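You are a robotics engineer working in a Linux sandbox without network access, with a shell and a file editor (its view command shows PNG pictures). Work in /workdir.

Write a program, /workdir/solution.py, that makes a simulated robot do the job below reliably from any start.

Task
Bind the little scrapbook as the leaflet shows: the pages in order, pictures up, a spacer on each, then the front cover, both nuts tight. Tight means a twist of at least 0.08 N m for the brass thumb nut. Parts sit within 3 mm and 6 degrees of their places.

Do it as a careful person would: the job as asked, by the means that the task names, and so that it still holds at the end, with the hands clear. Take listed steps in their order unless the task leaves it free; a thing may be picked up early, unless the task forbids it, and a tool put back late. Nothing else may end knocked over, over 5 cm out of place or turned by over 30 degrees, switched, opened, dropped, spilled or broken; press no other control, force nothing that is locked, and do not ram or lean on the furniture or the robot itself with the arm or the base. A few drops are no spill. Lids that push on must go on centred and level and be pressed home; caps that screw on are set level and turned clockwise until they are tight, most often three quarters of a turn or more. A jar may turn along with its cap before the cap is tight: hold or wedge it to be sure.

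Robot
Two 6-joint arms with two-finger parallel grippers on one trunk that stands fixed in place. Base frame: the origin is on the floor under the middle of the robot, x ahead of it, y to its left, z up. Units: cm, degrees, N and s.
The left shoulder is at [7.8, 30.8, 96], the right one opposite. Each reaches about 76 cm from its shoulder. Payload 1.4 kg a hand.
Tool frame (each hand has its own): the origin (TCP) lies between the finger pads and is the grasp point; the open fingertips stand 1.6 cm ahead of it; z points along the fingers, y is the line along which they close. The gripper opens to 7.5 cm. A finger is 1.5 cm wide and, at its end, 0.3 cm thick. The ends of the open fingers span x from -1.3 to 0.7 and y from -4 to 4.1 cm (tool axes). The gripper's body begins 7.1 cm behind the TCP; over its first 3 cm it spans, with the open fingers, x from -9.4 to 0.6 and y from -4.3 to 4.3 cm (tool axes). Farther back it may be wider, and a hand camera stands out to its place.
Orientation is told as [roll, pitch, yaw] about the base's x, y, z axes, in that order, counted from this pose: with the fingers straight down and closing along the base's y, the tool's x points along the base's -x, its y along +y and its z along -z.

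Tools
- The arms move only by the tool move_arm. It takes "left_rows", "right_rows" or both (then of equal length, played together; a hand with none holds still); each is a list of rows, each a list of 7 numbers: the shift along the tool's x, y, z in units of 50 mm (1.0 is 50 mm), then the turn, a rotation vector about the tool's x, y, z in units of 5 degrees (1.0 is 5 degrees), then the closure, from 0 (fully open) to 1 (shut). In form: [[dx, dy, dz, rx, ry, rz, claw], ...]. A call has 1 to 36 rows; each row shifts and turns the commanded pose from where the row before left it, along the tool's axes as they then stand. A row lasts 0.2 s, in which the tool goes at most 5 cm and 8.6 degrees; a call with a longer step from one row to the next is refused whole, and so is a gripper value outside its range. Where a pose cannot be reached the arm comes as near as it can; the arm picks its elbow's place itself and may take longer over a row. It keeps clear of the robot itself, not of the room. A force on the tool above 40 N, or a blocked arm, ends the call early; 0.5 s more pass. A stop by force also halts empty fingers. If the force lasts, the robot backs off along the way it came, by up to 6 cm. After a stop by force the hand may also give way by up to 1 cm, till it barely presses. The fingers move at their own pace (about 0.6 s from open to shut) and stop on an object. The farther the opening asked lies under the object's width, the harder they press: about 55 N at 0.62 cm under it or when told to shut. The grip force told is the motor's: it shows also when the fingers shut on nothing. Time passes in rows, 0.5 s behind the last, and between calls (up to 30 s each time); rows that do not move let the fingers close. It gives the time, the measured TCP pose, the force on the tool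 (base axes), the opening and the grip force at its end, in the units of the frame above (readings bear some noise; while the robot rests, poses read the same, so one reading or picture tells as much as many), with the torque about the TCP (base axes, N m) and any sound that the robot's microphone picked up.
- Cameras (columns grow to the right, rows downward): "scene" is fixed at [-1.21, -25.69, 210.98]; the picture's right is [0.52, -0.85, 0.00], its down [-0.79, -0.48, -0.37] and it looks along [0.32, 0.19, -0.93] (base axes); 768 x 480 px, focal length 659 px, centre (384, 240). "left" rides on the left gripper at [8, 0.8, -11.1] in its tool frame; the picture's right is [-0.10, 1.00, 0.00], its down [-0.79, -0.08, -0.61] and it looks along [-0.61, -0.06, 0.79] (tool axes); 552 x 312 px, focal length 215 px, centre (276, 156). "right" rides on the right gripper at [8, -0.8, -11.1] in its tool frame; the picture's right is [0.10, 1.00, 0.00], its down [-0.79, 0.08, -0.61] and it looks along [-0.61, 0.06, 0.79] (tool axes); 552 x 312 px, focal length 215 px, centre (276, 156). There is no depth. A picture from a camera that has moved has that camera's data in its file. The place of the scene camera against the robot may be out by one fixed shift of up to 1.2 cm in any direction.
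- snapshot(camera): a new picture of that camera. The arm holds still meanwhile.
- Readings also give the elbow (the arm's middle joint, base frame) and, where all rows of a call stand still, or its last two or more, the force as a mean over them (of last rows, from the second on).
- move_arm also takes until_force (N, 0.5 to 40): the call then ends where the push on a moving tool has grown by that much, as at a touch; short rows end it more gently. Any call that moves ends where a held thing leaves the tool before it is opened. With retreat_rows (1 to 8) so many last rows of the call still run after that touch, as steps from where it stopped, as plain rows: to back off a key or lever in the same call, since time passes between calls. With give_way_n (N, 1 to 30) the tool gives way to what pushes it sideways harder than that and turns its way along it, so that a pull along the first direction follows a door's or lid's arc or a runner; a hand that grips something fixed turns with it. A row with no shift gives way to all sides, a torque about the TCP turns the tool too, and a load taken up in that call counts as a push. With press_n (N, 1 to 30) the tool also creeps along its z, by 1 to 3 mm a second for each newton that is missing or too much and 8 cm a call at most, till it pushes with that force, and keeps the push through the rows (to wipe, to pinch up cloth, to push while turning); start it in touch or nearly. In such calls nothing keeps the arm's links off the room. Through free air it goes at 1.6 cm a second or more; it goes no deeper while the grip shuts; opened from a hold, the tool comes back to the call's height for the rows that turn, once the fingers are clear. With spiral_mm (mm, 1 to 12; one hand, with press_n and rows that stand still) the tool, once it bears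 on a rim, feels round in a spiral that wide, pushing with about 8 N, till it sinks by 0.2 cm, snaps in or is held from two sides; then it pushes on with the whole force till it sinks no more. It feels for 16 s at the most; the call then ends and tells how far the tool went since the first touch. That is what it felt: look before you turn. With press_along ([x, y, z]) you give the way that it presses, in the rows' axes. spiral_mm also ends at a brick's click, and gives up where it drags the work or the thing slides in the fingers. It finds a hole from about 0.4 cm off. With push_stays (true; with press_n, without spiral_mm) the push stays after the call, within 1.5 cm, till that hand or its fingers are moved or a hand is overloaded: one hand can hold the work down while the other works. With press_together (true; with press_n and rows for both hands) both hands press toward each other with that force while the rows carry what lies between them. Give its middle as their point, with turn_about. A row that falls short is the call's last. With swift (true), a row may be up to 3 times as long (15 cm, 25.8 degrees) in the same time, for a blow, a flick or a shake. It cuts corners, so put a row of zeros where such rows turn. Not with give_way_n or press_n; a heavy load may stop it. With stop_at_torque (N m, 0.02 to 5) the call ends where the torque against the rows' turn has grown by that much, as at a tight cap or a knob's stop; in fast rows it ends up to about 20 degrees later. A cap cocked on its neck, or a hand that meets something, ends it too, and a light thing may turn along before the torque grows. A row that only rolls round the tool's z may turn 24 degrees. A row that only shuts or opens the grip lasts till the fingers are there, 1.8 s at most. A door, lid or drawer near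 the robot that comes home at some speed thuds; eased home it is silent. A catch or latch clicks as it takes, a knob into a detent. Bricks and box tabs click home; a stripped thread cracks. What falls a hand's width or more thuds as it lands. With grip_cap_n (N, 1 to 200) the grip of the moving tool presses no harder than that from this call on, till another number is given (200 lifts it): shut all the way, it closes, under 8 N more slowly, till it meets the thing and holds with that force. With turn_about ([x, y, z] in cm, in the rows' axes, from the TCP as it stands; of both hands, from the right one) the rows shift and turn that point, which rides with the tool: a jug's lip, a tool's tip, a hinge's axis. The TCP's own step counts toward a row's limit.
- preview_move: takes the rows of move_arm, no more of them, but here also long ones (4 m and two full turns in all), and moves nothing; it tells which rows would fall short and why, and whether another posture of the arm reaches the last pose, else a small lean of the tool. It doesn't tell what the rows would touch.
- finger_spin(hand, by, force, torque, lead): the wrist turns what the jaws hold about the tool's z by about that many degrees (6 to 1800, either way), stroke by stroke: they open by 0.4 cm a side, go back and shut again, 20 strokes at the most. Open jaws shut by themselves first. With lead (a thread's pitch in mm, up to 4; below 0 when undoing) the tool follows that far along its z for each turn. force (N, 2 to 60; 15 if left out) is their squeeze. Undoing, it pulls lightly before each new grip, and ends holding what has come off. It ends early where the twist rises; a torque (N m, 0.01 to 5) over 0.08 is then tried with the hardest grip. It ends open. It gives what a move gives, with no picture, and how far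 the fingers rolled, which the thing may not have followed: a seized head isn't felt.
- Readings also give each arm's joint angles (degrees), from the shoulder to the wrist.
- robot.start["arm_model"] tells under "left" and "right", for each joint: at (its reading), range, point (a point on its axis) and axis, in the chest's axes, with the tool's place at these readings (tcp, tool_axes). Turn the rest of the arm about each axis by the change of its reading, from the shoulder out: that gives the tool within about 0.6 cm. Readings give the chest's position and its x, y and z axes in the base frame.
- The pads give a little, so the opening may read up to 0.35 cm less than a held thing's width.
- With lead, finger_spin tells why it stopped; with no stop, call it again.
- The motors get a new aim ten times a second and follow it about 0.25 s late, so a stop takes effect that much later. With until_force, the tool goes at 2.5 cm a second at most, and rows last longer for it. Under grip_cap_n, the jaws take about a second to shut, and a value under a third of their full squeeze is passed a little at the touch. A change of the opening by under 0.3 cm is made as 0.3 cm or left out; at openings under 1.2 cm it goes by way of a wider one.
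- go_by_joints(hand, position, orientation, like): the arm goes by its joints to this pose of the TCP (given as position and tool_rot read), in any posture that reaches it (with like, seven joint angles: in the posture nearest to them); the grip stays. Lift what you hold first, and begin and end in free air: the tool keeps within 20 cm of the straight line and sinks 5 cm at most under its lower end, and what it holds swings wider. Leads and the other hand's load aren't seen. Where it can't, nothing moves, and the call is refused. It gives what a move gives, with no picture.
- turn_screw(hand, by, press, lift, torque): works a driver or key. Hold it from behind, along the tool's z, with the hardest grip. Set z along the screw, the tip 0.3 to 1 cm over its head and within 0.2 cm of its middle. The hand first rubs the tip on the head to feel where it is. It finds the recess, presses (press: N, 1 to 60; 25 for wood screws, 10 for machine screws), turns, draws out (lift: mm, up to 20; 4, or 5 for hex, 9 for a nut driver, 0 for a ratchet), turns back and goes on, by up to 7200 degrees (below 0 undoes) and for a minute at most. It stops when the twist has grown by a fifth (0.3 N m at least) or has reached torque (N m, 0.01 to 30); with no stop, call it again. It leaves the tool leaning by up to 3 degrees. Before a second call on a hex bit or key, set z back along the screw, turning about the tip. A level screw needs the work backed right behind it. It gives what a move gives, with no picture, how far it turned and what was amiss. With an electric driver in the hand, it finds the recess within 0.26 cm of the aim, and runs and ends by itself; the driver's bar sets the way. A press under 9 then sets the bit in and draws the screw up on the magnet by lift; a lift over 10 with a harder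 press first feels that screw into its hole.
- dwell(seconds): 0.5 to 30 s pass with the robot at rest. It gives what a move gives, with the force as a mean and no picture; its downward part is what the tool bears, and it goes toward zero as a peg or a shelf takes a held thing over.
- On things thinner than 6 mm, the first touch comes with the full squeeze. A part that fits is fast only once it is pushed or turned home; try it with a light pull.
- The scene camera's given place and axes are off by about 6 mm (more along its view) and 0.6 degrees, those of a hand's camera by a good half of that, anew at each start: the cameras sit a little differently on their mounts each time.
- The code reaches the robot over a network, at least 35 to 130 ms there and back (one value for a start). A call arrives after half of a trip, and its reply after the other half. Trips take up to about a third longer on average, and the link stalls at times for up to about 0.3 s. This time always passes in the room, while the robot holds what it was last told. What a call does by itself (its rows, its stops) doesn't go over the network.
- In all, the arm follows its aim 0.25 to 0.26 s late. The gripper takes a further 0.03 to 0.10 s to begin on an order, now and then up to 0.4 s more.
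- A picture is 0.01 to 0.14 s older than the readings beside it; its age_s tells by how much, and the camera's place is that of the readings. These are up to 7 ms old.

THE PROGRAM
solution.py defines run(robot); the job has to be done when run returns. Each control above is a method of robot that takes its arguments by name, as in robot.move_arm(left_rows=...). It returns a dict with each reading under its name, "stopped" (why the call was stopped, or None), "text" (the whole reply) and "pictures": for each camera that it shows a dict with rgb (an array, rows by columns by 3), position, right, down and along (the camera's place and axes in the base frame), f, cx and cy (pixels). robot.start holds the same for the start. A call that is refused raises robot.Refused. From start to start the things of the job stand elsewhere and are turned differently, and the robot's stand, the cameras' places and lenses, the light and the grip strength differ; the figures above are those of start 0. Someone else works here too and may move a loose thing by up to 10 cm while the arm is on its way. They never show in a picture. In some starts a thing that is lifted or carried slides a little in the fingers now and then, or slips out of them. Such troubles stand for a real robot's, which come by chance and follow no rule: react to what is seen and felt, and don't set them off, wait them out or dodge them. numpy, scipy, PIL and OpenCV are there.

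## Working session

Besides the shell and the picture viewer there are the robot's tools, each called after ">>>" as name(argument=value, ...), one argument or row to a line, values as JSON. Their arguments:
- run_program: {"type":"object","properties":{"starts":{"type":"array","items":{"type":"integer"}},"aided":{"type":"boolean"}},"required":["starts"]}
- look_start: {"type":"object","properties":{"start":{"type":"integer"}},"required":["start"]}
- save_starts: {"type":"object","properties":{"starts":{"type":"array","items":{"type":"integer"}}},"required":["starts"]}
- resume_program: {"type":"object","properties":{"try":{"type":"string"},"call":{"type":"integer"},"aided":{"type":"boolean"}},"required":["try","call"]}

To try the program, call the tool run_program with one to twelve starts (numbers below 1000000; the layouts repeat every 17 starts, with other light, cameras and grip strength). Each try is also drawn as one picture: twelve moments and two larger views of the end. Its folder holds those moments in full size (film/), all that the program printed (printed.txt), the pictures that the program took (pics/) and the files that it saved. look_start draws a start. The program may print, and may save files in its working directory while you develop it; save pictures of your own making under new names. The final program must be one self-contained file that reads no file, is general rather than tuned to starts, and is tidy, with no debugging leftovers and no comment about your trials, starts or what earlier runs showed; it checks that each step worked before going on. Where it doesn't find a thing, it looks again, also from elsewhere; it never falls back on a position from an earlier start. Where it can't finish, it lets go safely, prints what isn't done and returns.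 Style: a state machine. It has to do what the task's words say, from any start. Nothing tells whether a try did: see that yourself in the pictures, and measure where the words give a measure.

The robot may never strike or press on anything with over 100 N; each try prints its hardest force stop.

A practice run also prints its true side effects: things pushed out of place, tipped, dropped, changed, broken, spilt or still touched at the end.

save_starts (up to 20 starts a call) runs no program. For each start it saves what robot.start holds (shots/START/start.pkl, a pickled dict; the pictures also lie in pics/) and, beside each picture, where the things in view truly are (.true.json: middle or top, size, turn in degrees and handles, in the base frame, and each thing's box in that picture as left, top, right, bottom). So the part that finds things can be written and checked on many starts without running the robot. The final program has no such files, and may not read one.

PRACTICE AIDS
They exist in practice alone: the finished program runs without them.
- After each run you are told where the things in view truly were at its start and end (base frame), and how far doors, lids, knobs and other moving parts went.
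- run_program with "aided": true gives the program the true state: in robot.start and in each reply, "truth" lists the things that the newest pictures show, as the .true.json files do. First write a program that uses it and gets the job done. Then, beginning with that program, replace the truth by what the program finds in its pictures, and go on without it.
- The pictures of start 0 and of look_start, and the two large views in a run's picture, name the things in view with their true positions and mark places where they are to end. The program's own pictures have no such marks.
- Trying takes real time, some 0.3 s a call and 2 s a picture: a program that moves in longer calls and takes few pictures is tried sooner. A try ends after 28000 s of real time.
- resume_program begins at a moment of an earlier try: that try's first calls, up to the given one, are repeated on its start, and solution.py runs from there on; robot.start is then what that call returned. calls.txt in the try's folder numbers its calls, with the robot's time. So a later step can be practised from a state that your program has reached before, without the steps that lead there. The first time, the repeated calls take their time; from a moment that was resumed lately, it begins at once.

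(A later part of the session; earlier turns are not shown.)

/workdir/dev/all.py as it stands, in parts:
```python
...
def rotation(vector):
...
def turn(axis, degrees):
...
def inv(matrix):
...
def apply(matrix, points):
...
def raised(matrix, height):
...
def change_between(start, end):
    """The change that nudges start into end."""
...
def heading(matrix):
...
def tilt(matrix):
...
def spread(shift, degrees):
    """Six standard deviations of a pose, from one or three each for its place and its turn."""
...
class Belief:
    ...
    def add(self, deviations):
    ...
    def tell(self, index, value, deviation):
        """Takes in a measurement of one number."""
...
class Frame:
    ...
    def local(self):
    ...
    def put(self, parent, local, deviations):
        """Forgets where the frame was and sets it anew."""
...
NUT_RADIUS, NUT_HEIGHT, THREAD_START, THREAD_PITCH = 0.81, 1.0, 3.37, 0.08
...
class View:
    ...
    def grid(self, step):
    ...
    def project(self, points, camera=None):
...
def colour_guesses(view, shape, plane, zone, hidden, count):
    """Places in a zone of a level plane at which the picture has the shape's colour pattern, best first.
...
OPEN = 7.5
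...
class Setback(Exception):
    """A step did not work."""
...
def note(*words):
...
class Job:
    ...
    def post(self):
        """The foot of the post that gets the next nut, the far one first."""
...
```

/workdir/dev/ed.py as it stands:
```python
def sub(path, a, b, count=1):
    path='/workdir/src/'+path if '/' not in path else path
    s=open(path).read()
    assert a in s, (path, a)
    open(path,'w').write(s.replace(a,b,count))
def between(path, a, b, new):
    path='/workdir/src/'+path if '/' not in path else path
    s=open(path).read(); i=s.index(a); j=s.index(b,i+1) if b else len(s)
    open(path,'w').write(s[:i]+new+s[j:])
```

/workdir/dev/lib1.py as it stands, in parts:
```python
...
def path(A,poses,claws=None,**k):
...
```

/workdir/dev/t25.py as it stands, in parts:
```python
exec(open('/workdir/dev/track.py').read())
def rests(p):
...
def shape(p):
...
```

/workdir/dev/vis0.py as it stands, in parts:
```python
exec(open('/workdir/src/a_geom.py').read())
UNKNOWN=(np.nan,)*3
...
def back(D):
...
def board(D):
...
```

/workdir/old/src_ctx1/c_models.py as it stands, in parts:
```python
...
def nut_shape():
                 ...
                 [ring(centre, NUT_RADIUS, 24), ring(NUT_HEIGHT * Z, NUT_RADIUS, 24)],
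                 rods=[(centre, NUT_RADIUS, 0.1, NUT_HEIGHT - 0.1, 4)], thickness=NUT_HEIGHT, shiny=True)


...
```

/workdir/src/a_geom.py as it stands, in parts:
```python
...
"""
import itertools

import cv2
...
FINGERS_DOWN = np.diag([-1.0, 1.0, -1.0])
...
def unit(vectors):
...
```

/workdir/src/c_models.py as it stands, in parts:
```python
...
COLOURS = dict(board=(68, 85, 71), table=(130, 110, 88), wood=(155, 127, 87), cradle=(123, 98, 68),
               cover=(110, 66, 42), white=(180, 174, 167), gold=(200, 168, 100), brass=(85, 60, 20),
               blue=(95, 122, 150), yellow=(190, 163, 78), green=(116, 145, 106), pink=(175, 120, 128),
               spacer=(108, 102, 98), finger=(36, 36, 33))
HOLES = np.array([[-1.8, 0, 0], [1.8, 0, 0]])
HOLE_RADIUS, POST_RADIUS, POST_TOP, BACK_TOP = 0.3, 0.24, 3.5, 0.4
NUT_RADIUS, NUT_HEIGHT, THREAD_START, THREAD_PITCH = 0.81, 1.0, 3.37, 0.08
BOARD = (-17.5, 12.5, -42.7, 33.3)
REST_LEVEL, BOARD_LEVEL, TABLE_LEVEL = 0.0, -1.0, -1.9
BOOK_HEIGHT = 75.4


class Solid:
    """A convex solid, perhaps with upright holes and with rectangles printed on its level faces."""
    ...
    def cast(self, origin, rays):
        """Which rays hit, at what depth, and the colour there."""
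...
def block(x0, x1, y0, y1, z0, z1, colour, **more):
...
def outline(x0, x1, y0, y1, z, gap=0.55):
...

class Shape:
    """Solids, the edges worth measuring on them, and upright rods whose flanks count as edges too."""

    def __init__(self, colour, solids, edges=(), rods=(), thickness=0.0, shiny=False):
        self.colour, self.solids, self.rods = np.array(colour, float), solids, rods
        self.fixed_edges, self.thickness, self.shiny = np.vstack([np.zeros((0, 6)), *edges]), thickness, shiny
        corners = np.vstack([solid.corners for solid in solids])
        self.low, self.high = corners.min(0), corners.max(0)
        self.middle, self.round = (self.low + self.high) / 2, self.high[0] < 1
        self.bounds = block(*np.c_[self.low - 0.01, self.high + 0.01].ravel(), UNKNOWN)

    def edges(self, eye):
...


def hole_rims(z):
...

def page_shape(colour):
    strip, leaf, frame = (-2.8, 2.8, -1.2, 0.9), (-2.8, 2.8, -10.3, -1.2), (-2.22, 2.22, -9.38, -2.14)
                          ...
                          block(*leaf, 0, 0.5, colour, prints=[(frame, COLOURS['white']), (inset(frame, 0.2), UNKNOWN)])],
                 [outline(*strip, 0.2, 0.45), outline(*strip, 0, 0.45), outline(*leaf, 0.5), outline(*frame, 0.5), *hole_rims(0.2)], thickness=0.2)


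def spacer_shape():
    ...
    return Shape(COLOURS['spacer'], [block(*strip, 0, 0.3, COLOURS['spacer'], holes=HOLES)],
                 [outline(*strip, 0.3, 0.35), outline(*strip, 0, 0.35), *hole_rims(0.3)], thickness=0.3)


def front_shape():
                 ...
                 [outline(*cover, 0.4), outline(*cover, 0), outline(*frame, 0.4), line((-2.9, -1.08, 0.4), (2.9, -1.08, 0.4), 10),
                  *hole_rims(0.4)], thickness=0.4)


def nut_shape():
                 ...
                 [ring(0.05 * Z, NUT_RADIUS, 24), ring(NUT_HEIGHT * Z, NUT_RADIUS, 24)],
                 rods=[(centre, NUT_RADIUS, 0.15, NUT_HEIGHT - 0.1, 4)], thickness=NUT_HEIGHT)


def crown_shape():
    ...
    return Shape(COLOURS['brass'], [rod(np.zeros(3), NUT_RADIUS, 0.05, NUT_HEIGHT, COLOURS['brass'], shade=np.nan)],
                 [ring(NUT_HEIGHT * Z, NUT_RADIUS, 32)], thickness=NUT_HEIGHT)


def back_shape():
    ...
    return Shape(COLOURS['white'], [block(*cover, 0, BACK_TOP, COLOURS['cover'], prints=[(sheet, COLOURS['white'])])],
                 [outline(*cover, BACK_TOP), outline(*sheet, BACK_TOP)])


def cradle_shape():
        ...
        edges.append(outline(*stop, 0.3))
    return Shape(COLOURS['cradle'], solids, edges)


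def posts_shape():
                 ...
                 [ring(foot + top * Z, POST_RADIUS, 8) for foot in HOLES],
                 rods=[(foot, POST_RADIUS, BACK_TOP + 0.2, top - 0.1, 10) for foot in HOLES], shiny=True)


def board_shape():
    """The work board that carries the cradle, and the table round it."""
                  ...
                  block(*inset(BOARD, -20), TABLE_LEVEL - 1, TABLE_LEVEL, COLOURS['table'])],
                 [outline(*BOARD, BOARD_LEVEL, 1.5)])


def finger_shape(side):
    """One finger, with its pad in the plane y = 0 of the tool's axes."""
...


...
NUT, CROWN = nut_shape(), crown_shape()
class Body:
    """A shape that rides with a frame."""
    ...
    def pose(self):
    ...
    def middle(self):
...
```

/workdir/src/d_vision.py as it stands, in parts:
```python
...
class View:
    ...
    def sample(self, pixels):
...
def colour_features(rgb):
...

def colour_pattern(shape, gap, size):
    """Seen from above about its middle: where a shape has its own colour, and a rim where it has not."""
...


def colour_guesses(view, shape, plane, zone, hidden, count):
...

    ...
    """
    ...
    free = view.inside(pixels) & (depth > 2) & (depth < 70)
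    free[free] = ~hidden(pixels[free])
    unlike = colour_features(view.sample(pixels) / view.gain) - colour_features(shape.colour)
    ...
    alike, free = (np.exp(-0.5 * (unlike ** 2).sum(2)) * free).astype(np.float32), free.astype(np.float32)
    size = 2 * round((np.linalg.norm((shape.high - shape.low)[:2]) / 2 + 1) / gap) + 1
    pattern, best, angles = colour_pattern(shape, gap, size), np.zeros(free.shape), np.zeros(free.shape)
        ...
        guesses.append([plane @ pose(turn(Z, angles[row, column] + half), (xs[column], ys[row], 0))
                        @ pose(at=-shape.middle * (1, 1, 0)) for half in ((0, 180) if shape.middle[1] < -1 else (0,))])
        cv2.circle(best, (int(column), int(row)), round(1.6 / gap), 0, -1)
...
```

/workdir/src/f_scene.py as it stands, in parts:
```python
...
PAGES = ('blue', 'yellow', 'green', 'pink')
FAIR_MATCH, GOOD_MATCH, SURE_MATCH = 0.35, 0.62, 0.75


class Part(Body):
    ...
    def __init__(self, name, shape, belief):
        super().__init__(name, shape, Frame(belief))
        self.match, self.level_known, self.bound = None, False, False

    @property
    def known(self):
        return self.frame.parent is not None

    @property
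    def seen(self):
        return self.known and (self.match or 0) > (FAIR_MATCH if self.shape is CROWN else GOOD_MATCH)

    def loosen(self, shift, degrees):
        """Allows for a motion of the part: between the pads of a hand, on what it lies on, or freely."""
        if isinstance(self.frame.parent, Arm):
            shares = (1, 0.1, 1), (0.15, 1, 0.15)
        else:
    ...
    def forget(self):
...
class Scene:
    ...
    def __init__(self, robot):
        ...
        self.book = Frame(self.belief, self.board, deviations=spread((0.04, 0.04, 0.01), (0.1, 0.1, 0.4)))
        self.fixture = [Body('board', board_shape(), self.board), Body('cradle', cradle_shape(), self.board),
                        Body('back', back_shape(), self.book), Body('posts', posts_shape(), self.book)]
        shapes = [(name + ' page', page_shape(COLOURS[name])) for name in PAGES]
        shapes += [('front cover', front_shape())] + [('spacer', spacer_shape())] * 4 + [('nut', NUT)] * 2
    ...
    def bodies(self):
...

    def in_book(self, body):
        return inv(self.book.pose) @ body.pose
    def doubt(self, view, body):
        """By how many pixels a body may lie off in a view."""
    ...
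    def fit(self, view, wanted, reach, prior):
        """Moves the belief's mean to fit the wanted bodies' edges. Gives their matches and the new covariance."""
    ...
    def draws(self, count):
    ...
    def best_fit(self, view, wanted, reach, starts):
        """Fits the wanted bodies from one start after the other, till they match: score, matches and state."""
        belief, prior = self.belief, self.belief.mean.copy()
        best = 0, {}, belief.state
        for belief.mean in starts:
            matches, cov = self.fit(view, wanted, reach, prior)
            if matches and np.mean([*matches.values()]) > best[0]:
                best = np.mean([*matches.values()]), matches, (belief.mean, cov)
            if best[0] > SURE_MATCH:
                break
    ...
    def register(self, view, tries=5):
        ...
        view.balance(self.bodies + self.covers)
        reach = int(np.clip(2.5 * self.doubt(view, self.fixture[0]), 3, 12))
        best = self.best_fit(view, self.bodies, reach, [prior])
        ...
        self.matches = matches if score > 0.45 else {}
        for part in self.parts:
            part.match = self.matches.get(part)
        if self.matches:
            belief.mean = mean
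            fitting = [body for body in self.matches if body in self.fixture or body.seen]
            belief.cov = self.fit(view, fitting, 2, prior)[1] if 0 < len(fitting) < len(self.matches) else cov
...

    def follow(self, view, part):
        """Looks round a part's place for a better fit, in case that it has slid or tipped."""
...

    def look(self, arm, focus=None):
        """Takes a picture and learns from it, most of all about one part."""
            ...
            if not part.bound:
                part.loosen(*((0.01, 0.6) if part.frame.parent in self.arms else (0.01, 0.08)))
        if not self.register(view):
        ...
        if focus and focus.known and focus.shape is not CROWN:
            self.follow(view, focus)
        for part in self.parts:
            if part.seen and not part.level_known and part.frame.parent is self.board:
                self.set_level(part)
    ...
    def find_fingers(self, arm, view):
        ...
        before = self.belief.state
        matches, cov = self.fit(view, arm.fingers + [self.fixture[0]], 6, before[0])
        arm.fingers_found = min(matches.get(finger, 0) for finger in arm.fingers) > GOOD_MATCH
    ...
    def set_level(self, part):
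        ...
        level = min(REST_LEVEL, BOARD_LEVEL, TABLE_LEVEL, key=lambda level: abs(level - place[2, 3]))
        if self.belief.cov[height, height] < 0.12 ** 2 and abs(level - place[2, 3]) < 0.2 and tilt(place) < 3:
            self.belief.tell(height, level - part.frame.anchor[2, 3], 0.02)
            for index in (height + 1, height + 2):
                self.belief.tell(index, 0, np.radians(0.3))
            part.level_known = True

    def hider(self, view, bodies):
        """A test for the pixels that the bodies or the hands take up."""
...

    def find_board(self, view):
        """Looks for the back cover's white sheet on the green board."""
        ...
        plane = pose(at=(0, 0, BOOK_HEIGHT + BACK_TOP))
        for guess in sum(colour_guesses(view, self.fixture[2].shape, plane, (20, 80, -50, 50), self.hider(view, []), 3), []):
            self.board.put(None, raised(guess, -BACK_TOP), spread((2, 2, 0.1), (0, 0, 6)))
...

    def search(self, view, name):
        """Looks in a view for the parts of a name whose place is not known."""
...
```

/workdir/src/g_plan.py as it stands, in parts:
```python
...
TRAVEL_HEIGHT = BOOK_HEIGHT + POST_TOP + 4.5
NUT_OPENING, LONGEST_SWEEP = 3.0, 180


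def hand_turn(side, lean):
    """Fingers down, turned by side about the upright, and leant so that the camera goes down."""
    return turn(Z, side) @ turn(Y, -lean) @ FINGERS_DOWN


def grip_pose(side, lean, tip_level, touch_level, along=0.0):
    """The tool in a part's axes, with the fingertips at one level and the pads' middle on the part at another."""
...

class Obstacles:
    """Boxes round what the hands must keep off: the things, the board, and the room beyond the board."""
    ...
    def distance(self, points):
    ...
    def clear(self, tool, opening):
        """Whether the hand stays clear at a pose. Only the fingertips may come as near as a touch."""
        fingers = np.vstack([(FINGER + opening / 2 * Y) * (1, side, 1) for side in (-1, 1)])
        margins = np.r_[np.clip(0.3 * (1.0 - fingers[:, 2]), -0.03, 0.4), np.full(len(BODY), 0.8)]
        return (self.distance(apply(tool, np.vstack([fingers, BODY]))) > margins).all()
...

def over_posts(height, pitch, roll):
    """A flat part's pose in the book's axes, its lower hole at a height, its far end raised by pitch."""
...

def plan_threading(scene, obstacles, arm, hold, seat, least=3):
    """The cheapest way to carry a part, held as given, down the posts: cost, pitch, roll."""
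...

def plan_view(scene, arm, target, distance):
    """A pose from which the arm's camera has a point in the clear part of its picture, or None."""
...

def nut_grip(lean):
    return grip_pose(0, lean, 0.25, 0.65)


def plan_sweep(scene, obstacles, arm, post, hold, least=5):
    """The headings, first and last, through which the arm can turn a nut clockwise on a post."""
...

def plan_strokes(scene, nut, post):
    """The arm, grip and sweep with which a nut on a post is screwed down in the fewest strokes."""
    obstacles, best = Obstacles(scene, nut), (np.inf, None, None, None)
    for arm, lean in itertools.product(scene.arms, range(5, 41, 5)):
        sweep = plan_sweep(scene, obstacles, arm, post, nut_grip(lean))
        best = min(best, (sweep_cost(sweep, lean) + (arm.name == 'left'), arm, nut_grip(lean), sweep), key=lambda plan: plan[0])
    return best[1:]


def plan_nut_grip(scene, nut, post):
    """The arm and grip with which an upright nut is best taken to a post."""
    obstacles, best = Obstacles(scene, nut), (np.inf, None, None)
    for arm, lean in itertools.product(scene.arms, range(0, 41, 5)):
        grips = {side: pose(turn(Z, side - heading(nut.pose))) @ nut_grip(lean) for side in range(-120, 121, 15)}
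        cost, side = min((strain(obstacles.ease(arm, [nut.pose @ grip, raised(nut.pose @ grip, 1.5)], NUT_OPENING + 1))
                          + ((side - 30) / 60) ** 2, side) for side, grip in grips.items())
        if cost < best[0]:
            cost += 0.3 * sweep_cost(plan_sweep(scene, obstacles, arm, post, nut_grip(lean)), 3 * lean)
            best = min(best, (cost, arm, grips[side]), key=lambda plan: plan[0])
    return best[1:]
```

```bash
cd /workdir && cp -r src old/src_ctx3
python - <<'E'
import sys; sys.path.insert(0,'/workdir/dev')
from ed import *
# ---- models
sub('c_models.py', "BOOK_HEIGHT = 75.4\n", """BOOK_HEIGHT = 75.4
LONG_RESTS = [*itertools.product((-7.5, 1.71), (14.96, 29.46)), (1.71, -16.58)]
SHORT_RESTS = [(-8.0, -18.2 - 5.5 * row) for row in range(4)]
""")
sub('c_models.py', "def finger_shape(side):", '''def rests_shape():
    """The pairs of wooden blocks on which the flat parts are laid out."""
    tops = [(x - 1.91, x + 1.91, y + by - 0.41, y + by + 0.41) for x, y in LONG_RESTS for by in (-1.825, -8.235)]
    tops += [(x + by - 0.31, x + by + 0.31, y - 0.51, y + 0.51) for x, y in SHORT_RESTS for by in (-0.9, 0.9)]
    return Shape(COLOURS['wood'], [block(*top, BOARD_LEVEL, REST_LEVEL, COLOURS['wood'], shade=0.4) for top in tops],
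                 [outline(*top, REST_LEVEL, 1.1) for top in tops])


def finger_shape(side):''')
sub('c_models.py', """        self.middle, self.round = (self.low + self.high) / 2, self.high[0] < 1
""", """        self.middle, self.round, self.long = (self.low + self.high) / 2, self.high[0] < 1, self.low[1] < -5
""")
# ---- vision
sub('d_vision.py', "def colour_pattern(shape, gap, size):", '''def colour_likeness(rgb, shape):
    """From 0 to 1, how much colours are like a shape's own. Brass mirrors its surroundings, so it gets more leeway."""
    unlike = (colour_features(rgb) - colour_features(shape.colour)) / ((0.2, 0.4, 0.7) if shape.round else (0.13, 0.15, 0.4))
    return np.exp(-0.5 * (unlike ** 2).sum(-1))


def colour_pattern(shape, gap, size):''')
between('d_vision.py', "    free[free] = ~hidden(pixels[free])", "    size = 2 * round(", """    free[free] = ~hidden(pixels[free], depth[free])
    alike, free = (colour_likeness(view.sample(pixels) / view.gain, shape) * free).astype(np.float32), free.astype(np.float32)
""")
sub('d_vision.py', "((0, 180) if shape.middle[1] < -1 else (0,))", "((0, 180) if shape.long else (0,))")
E
grep -n "def cast" -A16 src/d_vision.py | head -5
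```

```text
38:    def cast(self, bodies, pixels):
39-        """What the models show at the pixels: depth, colour and the index of the body."""
40-        rays = self.rays(pixels.reshape(-1, 2))
41-        depth, colour, owner = np.full(len(rays), np.inf), np.full(rays.shape, np.nan), np.full(len(rays), -1)
42-        for index, body in enumerate(bodies):
```

```bash
cd /workdir && python - <<'E'
import sys; sys.path.insert(0,'/workdir/dev')
from ed import *
f='f_scene.py'
between(f,"        self.fixture = [Body('board'","        shapes = [","""        self.ground, self.cradle = Body('board', board_shape(), self.board), Body('cradle', cradle_shape(), self.board)
        self.back, self.rests = Body('back', back_shape(), self.book), Body('rests', rests_shape(), self.board)
        self.fixture = [self.ground, self.cradle, self.back, Body('posts', posts_shape(), self.book), self.rests]
""")
sub(f,"""    def in_book(self, body):""","""    @property
    def stack(self):
        return sorted((part for part in self.parts if part.bound and not part.shape.round), key=lambda part: part.frame.local[2, 3])

    @property
    def stack_top(self):
        return BACK_TOP + sum(part.shape.thickness for part in self.stack)

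    def in_book(self, body):""")
sub(f,"""            if matches and np.mean([*matches.values()]) > best[0]:
                best = np.mean([*matches.values()]), matches, (belief.mean, cov)
""","""            telling = [match for body, match in matches.items() if match > GOOD_MATCH or body not in mostly_covered]
            if telling and np.mean(telling) > best[0]:
                best = np.mean(telling), matches, (belief.mean, cov)
""")
sub(f,"""        best = 0, {}, belief.state
""","""        best, mostly_covered = (0, {}, belief.state), [self.rests, *self.stack[:-2]]
""")
sub(f,"self.doubt(view, self.fixture[0])","self.doubt(view, self.ground)")
sub(f,"fitting = [body for body in self.matches if body in self.fixture or body.seen]",
      "fitting = [body for body, match in self.matches.items() if match > body.shape.least_match]")
between(f,"    def follow(self, view, part):","    def look(",'''    def follow(self, view, body, loosen, enough):
        """Looks round a body's place for a better fit, in case that it has slid or tipped."""
        for shift, degrees in ((0.25, 4), (0.6, 12)):
            if self.matches.get(body, 1) > enough:
                break
            before = self.belief.state
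            loosen(shift, degrees)
            match, _, state = self.best_fit(view, [body], 6, [self.belief.mean, *self.draws(4)])
            if match > max(GOOD_MATCH, self.matches[body] + 0.1):
                note('FOLLOWED', body.name, self.matches[body], match, state[0][body.frame.slot] - before[0][body.frame.slot])
                self.belief.state, self.matches[body] = state, match
            else:
                self.belief.state = before
            view.follow()

    def sees(self, part):
        return part.known and self.matches.get(part, 0) > part.shape.least_match

''')
sub(f,"""        for part in self.parts:
            part.match = self.matches.get(part)
""","")
sub(f,"""            self.follow(view, focus)
        for part in self.parts:
            if part.seen and""","""            self.follow(view, focus, focus.loosen, GOOD_MATCH if focus.held else SURE_MATCH)
        for part in self.parts:
            if self.sees(part) and""")
sub(f,"part.loosen(*((0.01, 0.6) if part.frame.parent in self.arms else (0.01, 0.08)))","part.loosen(0.01, 0.6 if part.held else 0.08)")
between(f,"    @property\n    def seen(self):","    def loosen(","""    @property
    def held(self):
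        return isinstance(self.frame.parent, Arm)

""")
sub(f,"        if isinstance(self.frame.parent, Arm):\n","        if self.held:\n")
sub(f,"self.match, self.level_known, self.bound = None, False, False","self.level_known = self.bound = False")
sub(f,"""        for part in self.parts:
            if part.bound and not part.shape.round:
                part.frame.loosen((0.02, 0.02, 0.005), (0, 0, 0.5))""","""        for part in self.stack:
            part.frame.loosen((0.02, 0.02, 0.005), (0, 0, 0.5))""")
sub(f,"arm.fingers + [self.fixture[0]]","arm.fingers + [self.ground]")
sub(f,"""        if self.belief.cov[height, height] < 0.12 ** 2 and abs(level - place[2, 3]) < 0.2 and tilt(place) < 3:
            self.belief.tell(height, level - part.frame.anchor[2, 3], 0.02)
            for index in (height + 1, height + 2):
                self.belief.tell(index, 0, np.radians(0.3))
""","""        if self.belief.cov[height, height] < 0.12 ** 2 and abs(level - place[2, 3]) < 0.2 and tilt(place) < 3:
            part.frame.anchor = pose(turn(Z, heading(place)), place[:3, 3])
            self.belief.mean[part.frame.slot] = change_between(part.frame.anchor, place)
            self.belief.tell(height, level - place[2, 3], 0.02)
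            for index in (height + 1, height + 2):
                self.belief.tell(index, 0, np.radians(0.3))
""")
between(f,"    def hider(","    def find_board(",'''    def hider(self, view, bodies, twins=()):
        """A test for the points, given as pixels and depths, that bodies or hands hide or that lie over a twin."""
        pixels = np.stack(np.meshgrid(*(np.arange(1, size, 3) for size in view.size)), -1)
        depth, _, owner = view.cast([*twins, *bodies, *self.covers], pixels)
        depth[(owner >= 0) & (owner < len(twins))] = 0
        depth = cv2.erode(np.minimum(depth, 1e3).reshape(pixels.shape[:2]), np.ones((2, 2)))
        return lambda pixels, far: depth[(pixels[:, 1] // 3).astype(int), (pixels[:, 0] // 3).astype(int)] < far - 0.1

''')
sub(f,"colour_guesses(view, self.fixture[2].shape, plane","colour_guesses(view, self.back.shape, plane")
between(f,"    def search(self, view, name):",None,'''    def review(self, view):
        """In an overview, follows the book and the loose parts, and forgets the parts that are gone from their place."""
        top = [self.back, *(part for part in self.stack if part.shape.long)][-1]
        self.follow(view, top, self.book.loosen, GOOD_MATCH)
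        for part in self.parts:
            if part.known and not part.bound and part in self.matches and np.linalg.norm(part.middle - view.eye) < 42:
                self.follow(view, part, part.loosen, GOOD_MATCH)
                if self.matches[part] < FAIR_MATCH:
                    note('GONE', part.name, self.matches[part], part.frame.local)
                    part.forget()

    def places_by_colour(self, view, part, level, zone):
        """Lists of level poses on the board's frame, a list for each spot that has the part's colour."""
        rise = 0.6 * part.shape.high[2]
        twins = [other for other in self.parts if other.known and other.name == part.name]
        hidden = self.hider(view, self.bodies[1:], twins)
        guesses = colour_guesses(view, part.shape, raised(self.board.pose, level + rise), zone, hidden, 3)
        return [[raised(inv(self.board.pose) @ guess, -rise) for guess in ways] for ways in guesses]

    def search(self, view, part):
        """Looks in a view for a part that lies level on its rests, the board or the table."""
        level, deviations = (BOARD_LEVEL, (1, 1, 0)) if part.shape.round else (REST_LEVEL - 0.2, (4, 4, 8))
        return any(self.try_places(view, part, self.board, places, spread((0.8, 0.8, 0.6), deviations), SURE_MATCH)
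                   for places in self.places_by_colour(view, part, level, TABLE_ZONE))

    def search_posts(self, view, part):
        """Looks in a view for a part that sits on the posts, at any height."""
        heights = np.arange(self.stack_top, POST_TOP + 0.15, 0.3)
        if part.shape.round:
            part.shape, places = CROWN, [pose(at=foot + height * Z) for foot in HOLES for height in heights]
            return self.try_places(view, part, self.book, places, spread((0.05, 0.05, 0.1), (1, 1, 0)), GOOD_MATCH)
        places = [pose(rotation(sag * (height - self.stack_top) / 10 * X), height * Z)
                  for height in heights for sag in range(1 + part.shape.long)]
        return self.try_places(view, part, self.book, places, spread((0.1, 0.1, 0.2), (4, 4, 2)), SURE_MATCH)

    def search_fallen(self, view, part):
        """Looks in a view for a part that lies tipped in any way, on the board or on the book."""
        for level, zone in ((REST_LEVEL - 0.4, TABLE_ZONE), (self.stack_top + 0.3, BOOK_ZONE)):
            for places in self.places_by_colour(view, part, level, zone):
                about = pose(at=part.shape.middle)
                places = [place @ about @ pose(tip) @ inv(about) for place in places for tip in part.shape.tips]
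                if self.try_places(view, part, self.board, places, spread(0.8, 10), GOOD_MATCH):
                    return True
        return False

    def try_places(self, view, part, parent, places, deviations, least):
        """Fits a part from each of some places and keeps the best fit, if it is good enough."""
        before, results = self.belief.state, []
        for place in places:
            part.frame.put(parent, place, deviations)
            matches, cov = self.fit(view, [part], 5, self.belief.mean.copy())
            match = matches.get(part, 0)
            results.append((match * (match > least and self.plausible(view, part)), place, (self.belief.mean, cov)))
            self.belief.state = before
        match, part.frame.anchor, state = max(results, key=lambda result: result[0])
        if match > least:
            self.belief.state, self.matches[part] = state, match
            note('FOUND', part.name, match, self.in_book(part), len(places))
        else:
            part.forget()
        view.follow()
        return part.known

    def plausible(self, view, part):
        """Whether a fitted part lies where a part can lie, apart from its twins, and has its colour in the picture."""
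        height = (part.middle - self.board.pose[:3, 3])[2]
        if not TABLE_LEVEL - 0.4 < height < POST_TOP + 1.2 or any(
                other is not part and other.known and other.name == part.name
                and np.linalg.norm(other.middle - part.middle) < 1.2 for other in self.parts if not other.bound or other.shape.round):
            return False
        corners = view.project(apply(part.pose, part.shape.bounds.corners))[0]
        pixels = view.grid(2)
        pixels = pixels[((pixels > corners.min(0)) & (pixels < corners.max(0))).all(1)]
        _, colour, owner = view.cast([part] + [body for body in self.bodies if body is not part] + self.covers, pixels)
        column, row = pixels[(owner == 0) & (colour == part.shape.colour).all(1)].T
        return len(row) > 3 and colour_likeness(view.rgb[row, column] / view.gain, part.shape).mean() > 0.25


''')
sub(f,"FAIR_MATCH, GOOD_MATCH, SURE_MATCH = 0.35, 0.62, 0.75\n","TABLE_ZONE, BOOK_ZONE = np.add(BOARD, (-12, 2, -14, 14)), (-8, 8, -15, 6)\n")
f='c_models.py'
sub(f,"BOOK_HEIGHT = 75.4\n","BOOK_HEIGHT = 75.4\nFAIR_MATCH, GOOD_MATCH, SURE_MATCH = 0.35, 0.62, 0.75\n")
between(f,"class Shape:","        corners = np.vstack([solid",'''class Shape:
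    """Solids, the edges worth measuring on them, and upright rods whose flanks count as edges too.

    It counts as seen where more than least_match of its edges match; tips are the ways it may lie after a fall.
    """

    def __init__(self, colour, solids, edges=(), rods=(), thickness=0.0, shiny=False, least_match=GOOD_MATCH, tips=()):
        self.colour, self.solids, self.rods = np.array(colour, float), solids, rods
        self.fixed_edges, self.thickness, self.shiny = np.vstack([np.zeros((0, 6)), *edges]), thickness, shiny
        self.least_match, self.tips = least_match, [np.eye(3), *tips]
''')
sub(f,"def page_shape(colour):","""def both_ways(axis, *angles):
    return [turn(axis, way * angle) for angle in angles for way in (-1, 1)]


def page_shape(colour):""")
sub(f,"""                 [outline(*strip, 0.2, 0.45), outline(*strip, 0, 0.45), outline(*leaf, 0.5), outline(*frame, 0.5), *hole_rims(0.2)], thickness=0.2)""",
"""                 [outline(*strip, 0.2, 0.45), outline(*strip, 0, 0.45), outline(*leaf, 0.5), outline(*frame, 0.5), *hole_rims(0.2)],
                 thickness=0.2, tips=both_ways(X, 15, 30) + both_ways(Y, 18, 36))""")
sub(f,"*hole_rims(0.3)], thickness=0.3)","*hole_rims(0.3)],\n                 thickness=0.3, tips=both_ways(X, 30, 60, 88) + both_ways(Y, 15, 30))")
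sub(f,"*hole_rims(0.4)], thickness=0.4)","*hole_rims(0.4)], thickness=0.4, tips=both_ways(X, 15, 30) + both_ways(Y, 18, 36))")
sub(f,"NUT_HEIGHT - 0.1, 4)], thickness=NUT_HEIGHT)","NUT_HEIGHT - 0.1, 4)], thickness=NUT_HEIGHT,\n                 tips=[turn(turn(Z, way) @ X, angle) for angle, step in ((40, 60), (90, 30)) for way in range(0, 6 * step, step)])")
sub(f,"NUT_RADIUS, 32)], thickness=NUT_HEIGHT)","NUT_RADIUS, 32)], thickness=NUT_HEIGHT, least_match=FAIR_MATCH)")
sub(f,"[outline(*cover, BACK_TOP), outline(*sheet, BACK_TOP)])","[outline(*cover, BACK_TOP), outline(*sheet, BACK_TOP)], least_match=FAIR_MATCH)")
sub(f,"return Shape(COLOURS['cradle'], solids, edges)","return Shape(COLOURS['cradle'], solids, edges, least_match=FAIR_MATCH)")
sub(f,"for foot in HOLES], shiny=True)","for foot in HOLES], shiny=True, least_match=FAIR_MATCH)")
sub(f,"[outline(*BOARD, BOARD_LEVEL, 1.5)])","[outline(*BOARD, BOARD_LEVEL, 1.5)], least_match=FAIR_MATCH)")
E
```

```text
(no output)
```

```bash
cd /workdir && python - <<'E'
import sys; sys.path.insert(0,'/workdir/dev')
from ed import *
f='g_plan.py'
sub(f,"NUT_OPENING, LONGEST_SWEEP = 3.0, 180\n","""NUT_OPENING, LONGEST_SWEEP = 3.0, 180
SPARE_SPOTS = ((-10.5, -6), (-10.5, -1), (-10.5, -11), (0, -33), (-13.5, 20))
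LEANS = range(-40, 41, 4)

Grip = collections.namedtuple('Grip', 'arm hold width opening')
""")
sub('a_geom.py',"import itertools\n","import collections\nimport functools\nimport itertools\n")
between(f,"def grip_pose(","class Obstacles",'''def grip_pose(side, lean, tip_level, touch_level):
    """The tool over an origin, with the fingertips at one level and the pads' middle upright over it at another."""
    rot = hand_turn(side, lean)
    pad = PAD @ rot.T
    lift = tip_level - pad[:, 2].min()
    middle = pad[np.abs(pad[:, 2] + lift - touch_level) < 0.1].mean(0)
    return pose(rot, (-middle[0], -middle[1], lift))


def nut_grip(lean):
    return grip_pose(0, lean, 0.4, 0.8)


def cheapest(options, further):
    """The least total cost and its option. Options come with a first cost; further gives the rest for one of them."""
    best = np.inf, None
    for cost, option in sorted(options, key=lambda pair: pair[0]):
        if cost >= best[0]:
            break
        best = min(best, (cost + further(option), option), key=lambda pair: pair[0])
    return best


''')
sub(f,'''        """Whether the hand stays clear at a pose. Only the fingertips may come as near as a touch."""''',
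      '''        """Whether the hand stays clear at a pose. The fingertips may come nearest."""''')
sub(f,"np.clip(0.3 * (1.0 - fingers[:, 2]), -0.03, 0.4)","np.clip(0.3 * (1.0 - fingers[:, 2]), 0.07, 0.4)")
between(f,"def plan_threading(","def plan_view(",'''def plan_threading(scene, obstacles, arm, part, hold, least=3):
    """The cheapest way to carry a flat part down the posts: the cost, and the part's pose at no height."""
    def further(course):
        tools = [scene.book.pose @ raised(course, height) @ hold for height in (POST_TOP + 0.6, scene.stack_top + 0.8)]
        return strain(obstacles.ease(arm, tools), least)

    ways = itertools.product((1, 4, 7), (0, -3, 3, -6, 6, -8, 8), (0,) if part.shape.long else (0, 180))
    return cheapest([((pitch / 4) ** 2 + (roll / 3) ** 2, over_posts(pitch, roll) @ pose(turn(Z, half)))
                     for pitch, roll, half in ways], further)


''')
between(f,"def over_posts(","def plan_threading(",'''def over_posts(pitch, roll):
    """A flat part's pose in the book's axes, its lower hole at no height, its far end raised by pitch."""
    return pose(turn(X, -pitch) @ turn(Y, roll), (0, 0, HOLES[1, 0] * abs(np.sin(np.radians(roll)))))


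''')
between(f,"def nut_grip(lean):\n    return grip_pose(0, lean, 0.25","def plan_sweep(","")
between(f,"def plan_strokes(",None,'''def plan_strokes(scene, nut, post):
    """The grip and sweep with which a nut on a post is screwed down in the fewest strokes."""
    obstacles = Obstacles(scene, nut)
    sweeps = {(arm, lean): plan_sweep(scene, obstacles, arm, post, nut_grip(lean))
              for arm, lean in itertools.product(scene.arms, range(5, 41, 5))}
    cost, way = cheapest([(way[0].name == 'left', way) for way in sweeps], lambda way: sweep_cost(sweeps[way], way[1]))
    if cost == np.inf:
        raise Setback('no hand can turn the nut')
    return Grip(way[0], nut_grip(way[1]), 2 * NUT_RADIUS, NUT_OPENING), sweeps[way]


def plan_squaring(scene):
    """The grip, told in the book's axes, that closes on both covers at the middle of their long sides."""
    obstacles, width = Obstacles(scene), 2 * scene.back.shape.high[0]
    options = [((lean / 20) ** 2, Grip(arm, pose(at=-6 * Y) @ grip_pose(side, lean, 0.5, 1.5), width, OPEN))
               for arm, side, lean in itertools.product(scene.arms, (-90, 90), LEANS)]
    return cheapest(options, lambda grip: strain(obstacles.ease(
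        grip.arm, [scene.book.pose @ raised(grip.hold, height) for height in (0, 3)])))[1]


def grip_lines(part, any_line):
    """Where the fingers can close on a part: cost, a point at the part's underside, direction, width and thickness."""
    shape, place, width = part.shape, part.pose, 2 * part.shape.high[0]
    if shape.round:
        axis = place[:3, 2]
        ways = [turn(Z, side) @ X for side in range(0, 180, 15)] if abs(axis[2]) > 0.9 else [Z]
        return [(0, part.middle, unit(np.cross(axis, way)), width, 0) for way in ways]
    lines = [(0, place[:3, 3], place[:3, 0], width, shape.thickness)]
    if any_line and shape.long:
        lines += [(0, apply(place, along * Y), place[:3, 0], width, shape.high[2]) for along in (-2.5, -5, -8)]
    elif any_line:
        lines += [(3, place[:3, 3], place[:3, 1], 2 * shape.high[1], shape.thickness)]
    return lines + [(cost + 1, point - abs(way[2]) * width / 2 * Z, unit(way * (1, 1, 0)), width * np.hypot(*way[:2]), thickness)
                    for cost, point, way, width, thickness in lines if any_line and abs(way[2]) > 0.08]


def grips(scene, obstacles, part, leans, any_line):
    """The grips that can be taken on a part, each with its cost and lean."""
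    for cost, point, way, width, thickness in grip_lines(part, any_line):
        if abs(way[2]) > 0.6:
            continue
        across = unit(np.cross(Z, way))
        axes = pose(np.c_[way, across, np.cross(way, across)], point)
        openings = (min(OPEN, width + 2.4), width + 1)
        sizes = list(itertools.product(np.arange(-0.12, thickness - 0.02, 0.11), openings))
        for arm, side, lean in itertools.product(scene.arms, (-90, 90), leans):
            tool = axes @ grip_pose(side, lean, 0, 0.35)
            room = min(arm.room(tool), arm.room(raised(tool, 1.5)))
            for tip, opening in sizes if room > 3 else ():
                if all(obstacles.clear(raised(tool, tip + height), opening) for height in (0, 1.5)):
                    yield (cost + strain(room) + 6 * tip + 2 * (opening < openings[0]) + 1, lean,
                           Grip(arm, inv(part.pose) @ raised(tool, tip), width, opening))
                    break


def plan_flat_grip(scene, part):
    """The grip with which a flat part is best taken straight to the posts; the camera should face their near side."""
    obstacles = Obstacles(scene, part)
    options = [(cost + ((lean - 8) / 10) ** 2 + (6 if part.shape.long else 1) * (grip.hold[1, 0] < 0), grip)
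               for cost, lean, grip in grips(scene, obstacles, part, LEANS, False)]
    return cheapest(options, lambda grip: plan_threading(scene, obstacles, grip.arm, part, grip.hold)[0])[1]


def plan_nut_grip(scene, nut, post):
    """The grip with which an upright nut is best taken straight to a post."""
    if tilt(nut.pose) > 10:
        return None
    obstacles = Obstacles(scene, nut)
    turning = functools.cache(lambda arm, lean: 0.3 * sweep_cost(plan_sweep(scene, obstacles, arm, post, nut_grip(lean)), 3 * lean))
    options = [(cost + ((heading(nut.pose @ grip.hold @ pose(FINGERS_DOWN)) - 30) / 60) ** 2, (grip, lean))
               for cost, lean, grip in grips(scene, obstacles, nut, range(0, 41, 5), False)]
    cost, way = cheapest(options, lambda way: turning(way[0].arm, way[1]))
    return way and way[0]


def plan_set_down(scene, obstacles, part, grip):
    """The cheapest way to set a held part down, level and the right way round if it can be: cost and the tool's pose."""
    shape, options = part.shape, []
    corners = np.vstack([solid.corners for solid in shape.solids])
    outline = np.array(list(itertools.product(*(np.linspace(low - 0.5, high + 0.5, int(high - low) + 3)
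                                                for low, high in zip(shape.low[:2], shape.high[:2])), [0])))
    for side, lean in itertools.product(range(-150, 181, 30), LEANS):
        rot = hand_turn(side, lean) @ grip.hold[:3, :3].T
        slope, askew = tilt(rot), abs(heading(rot)) * (not shape.round)
        if not shape.round and not shape.long:
            slope, askew = min(slope, 180 - slope), min(askew, 180 - askew)
        cost, rise = (slope + askew) / 8 + (lean / 40) ** 2, 0.1 - (corners @ rot[2]).min()
        options += [(cost + 3 + 0.1 * index, pose(rot, (*(spot - rot[:2] @ shape.middle), BOARD_LEVEL + rise)))
                    for index, spot in enumerate(SPARE_SPOTS)]
        if slope < 5 and askew < 5 and not shape.round:
            options += [(cost, pose(rot, (*spot, REST_LEVEL + rise))) for spot in (LONG_RESTS if shape.long else SHORT_RESTS)]

    def further(place):
        tool = scene.board.pose @ raised(place, 0.1) @ grip.hold
        cost = strain(obstacles.ease(grip.arm, [tool, raised(tool, 2)], grip.width + 1.4))
        floor = apply(place, outline) * (1, 1, 0) + (apply(place, corners)[:, 2].min() + 0.25) * Z
        return cost if cost < np.inf and obstacles.distance(apply(scene.board.pose, floor)).min() > 0.3 else np.inf

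    cost, place = cheapest(options, further)
    return cost, place if place is None else scene.board.pose @ place @ grip.hold


def plan_relay_grip(scene, part):
    """The grip with which a part that lies badly is best set down anew. A forward lean lets the camera see a nut's face."""
    obstacles = Obstacles(scene, part)
    axis = part.pose[:3, 2]
    options = [(cost + (lean / 40) ** 2 + 2 * (lean < 0), grip) for cost, lean, grip in grips(scene, obstacles, part, LEANS[::2], True)]
    best_turn = lambda grip: min(tilt(hand_turn(0, lean) @ grip.hold[:3, :3].T) for lean in LEANS) / 8 * part.shape.round
    options = sorted([(cost + best_turn(grip), grip) for cost, grip in options], key=lambda pair: pair[0])[:25]
    return cheapest(options, lambda grip: plan_set_down(scene, obstacles, part, grip)[0] - best_turn(grip))[1]
''')
sub(f,"    axis = part.pose[:3, 2]\n    options = [(cost + (lean / 40)","    options = [(cost + (lean / 40)")
E
python - <<'E'
exec(open('/workdir/dev/fw.py').read())
for side in(-90,90): print(side,grip_pose(side,10,0,.35).round(2))
E
```

```text
-90 [[-0.    1.    0.   -0.  ]
 [ 0.98  0.   -0.17  0.24]
 [-0.17  0.   -0.98  1.7 ]
 [ 0.    0.    0.    1.  ]]
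90 [[-0.   -1.    0.   -0.  ]
 [-0.98  0.    0.17 -0.24]
 [-0.17  0.   -0.98  1.7 ]
 [ 0.    0.    0.    1.  ]]
```

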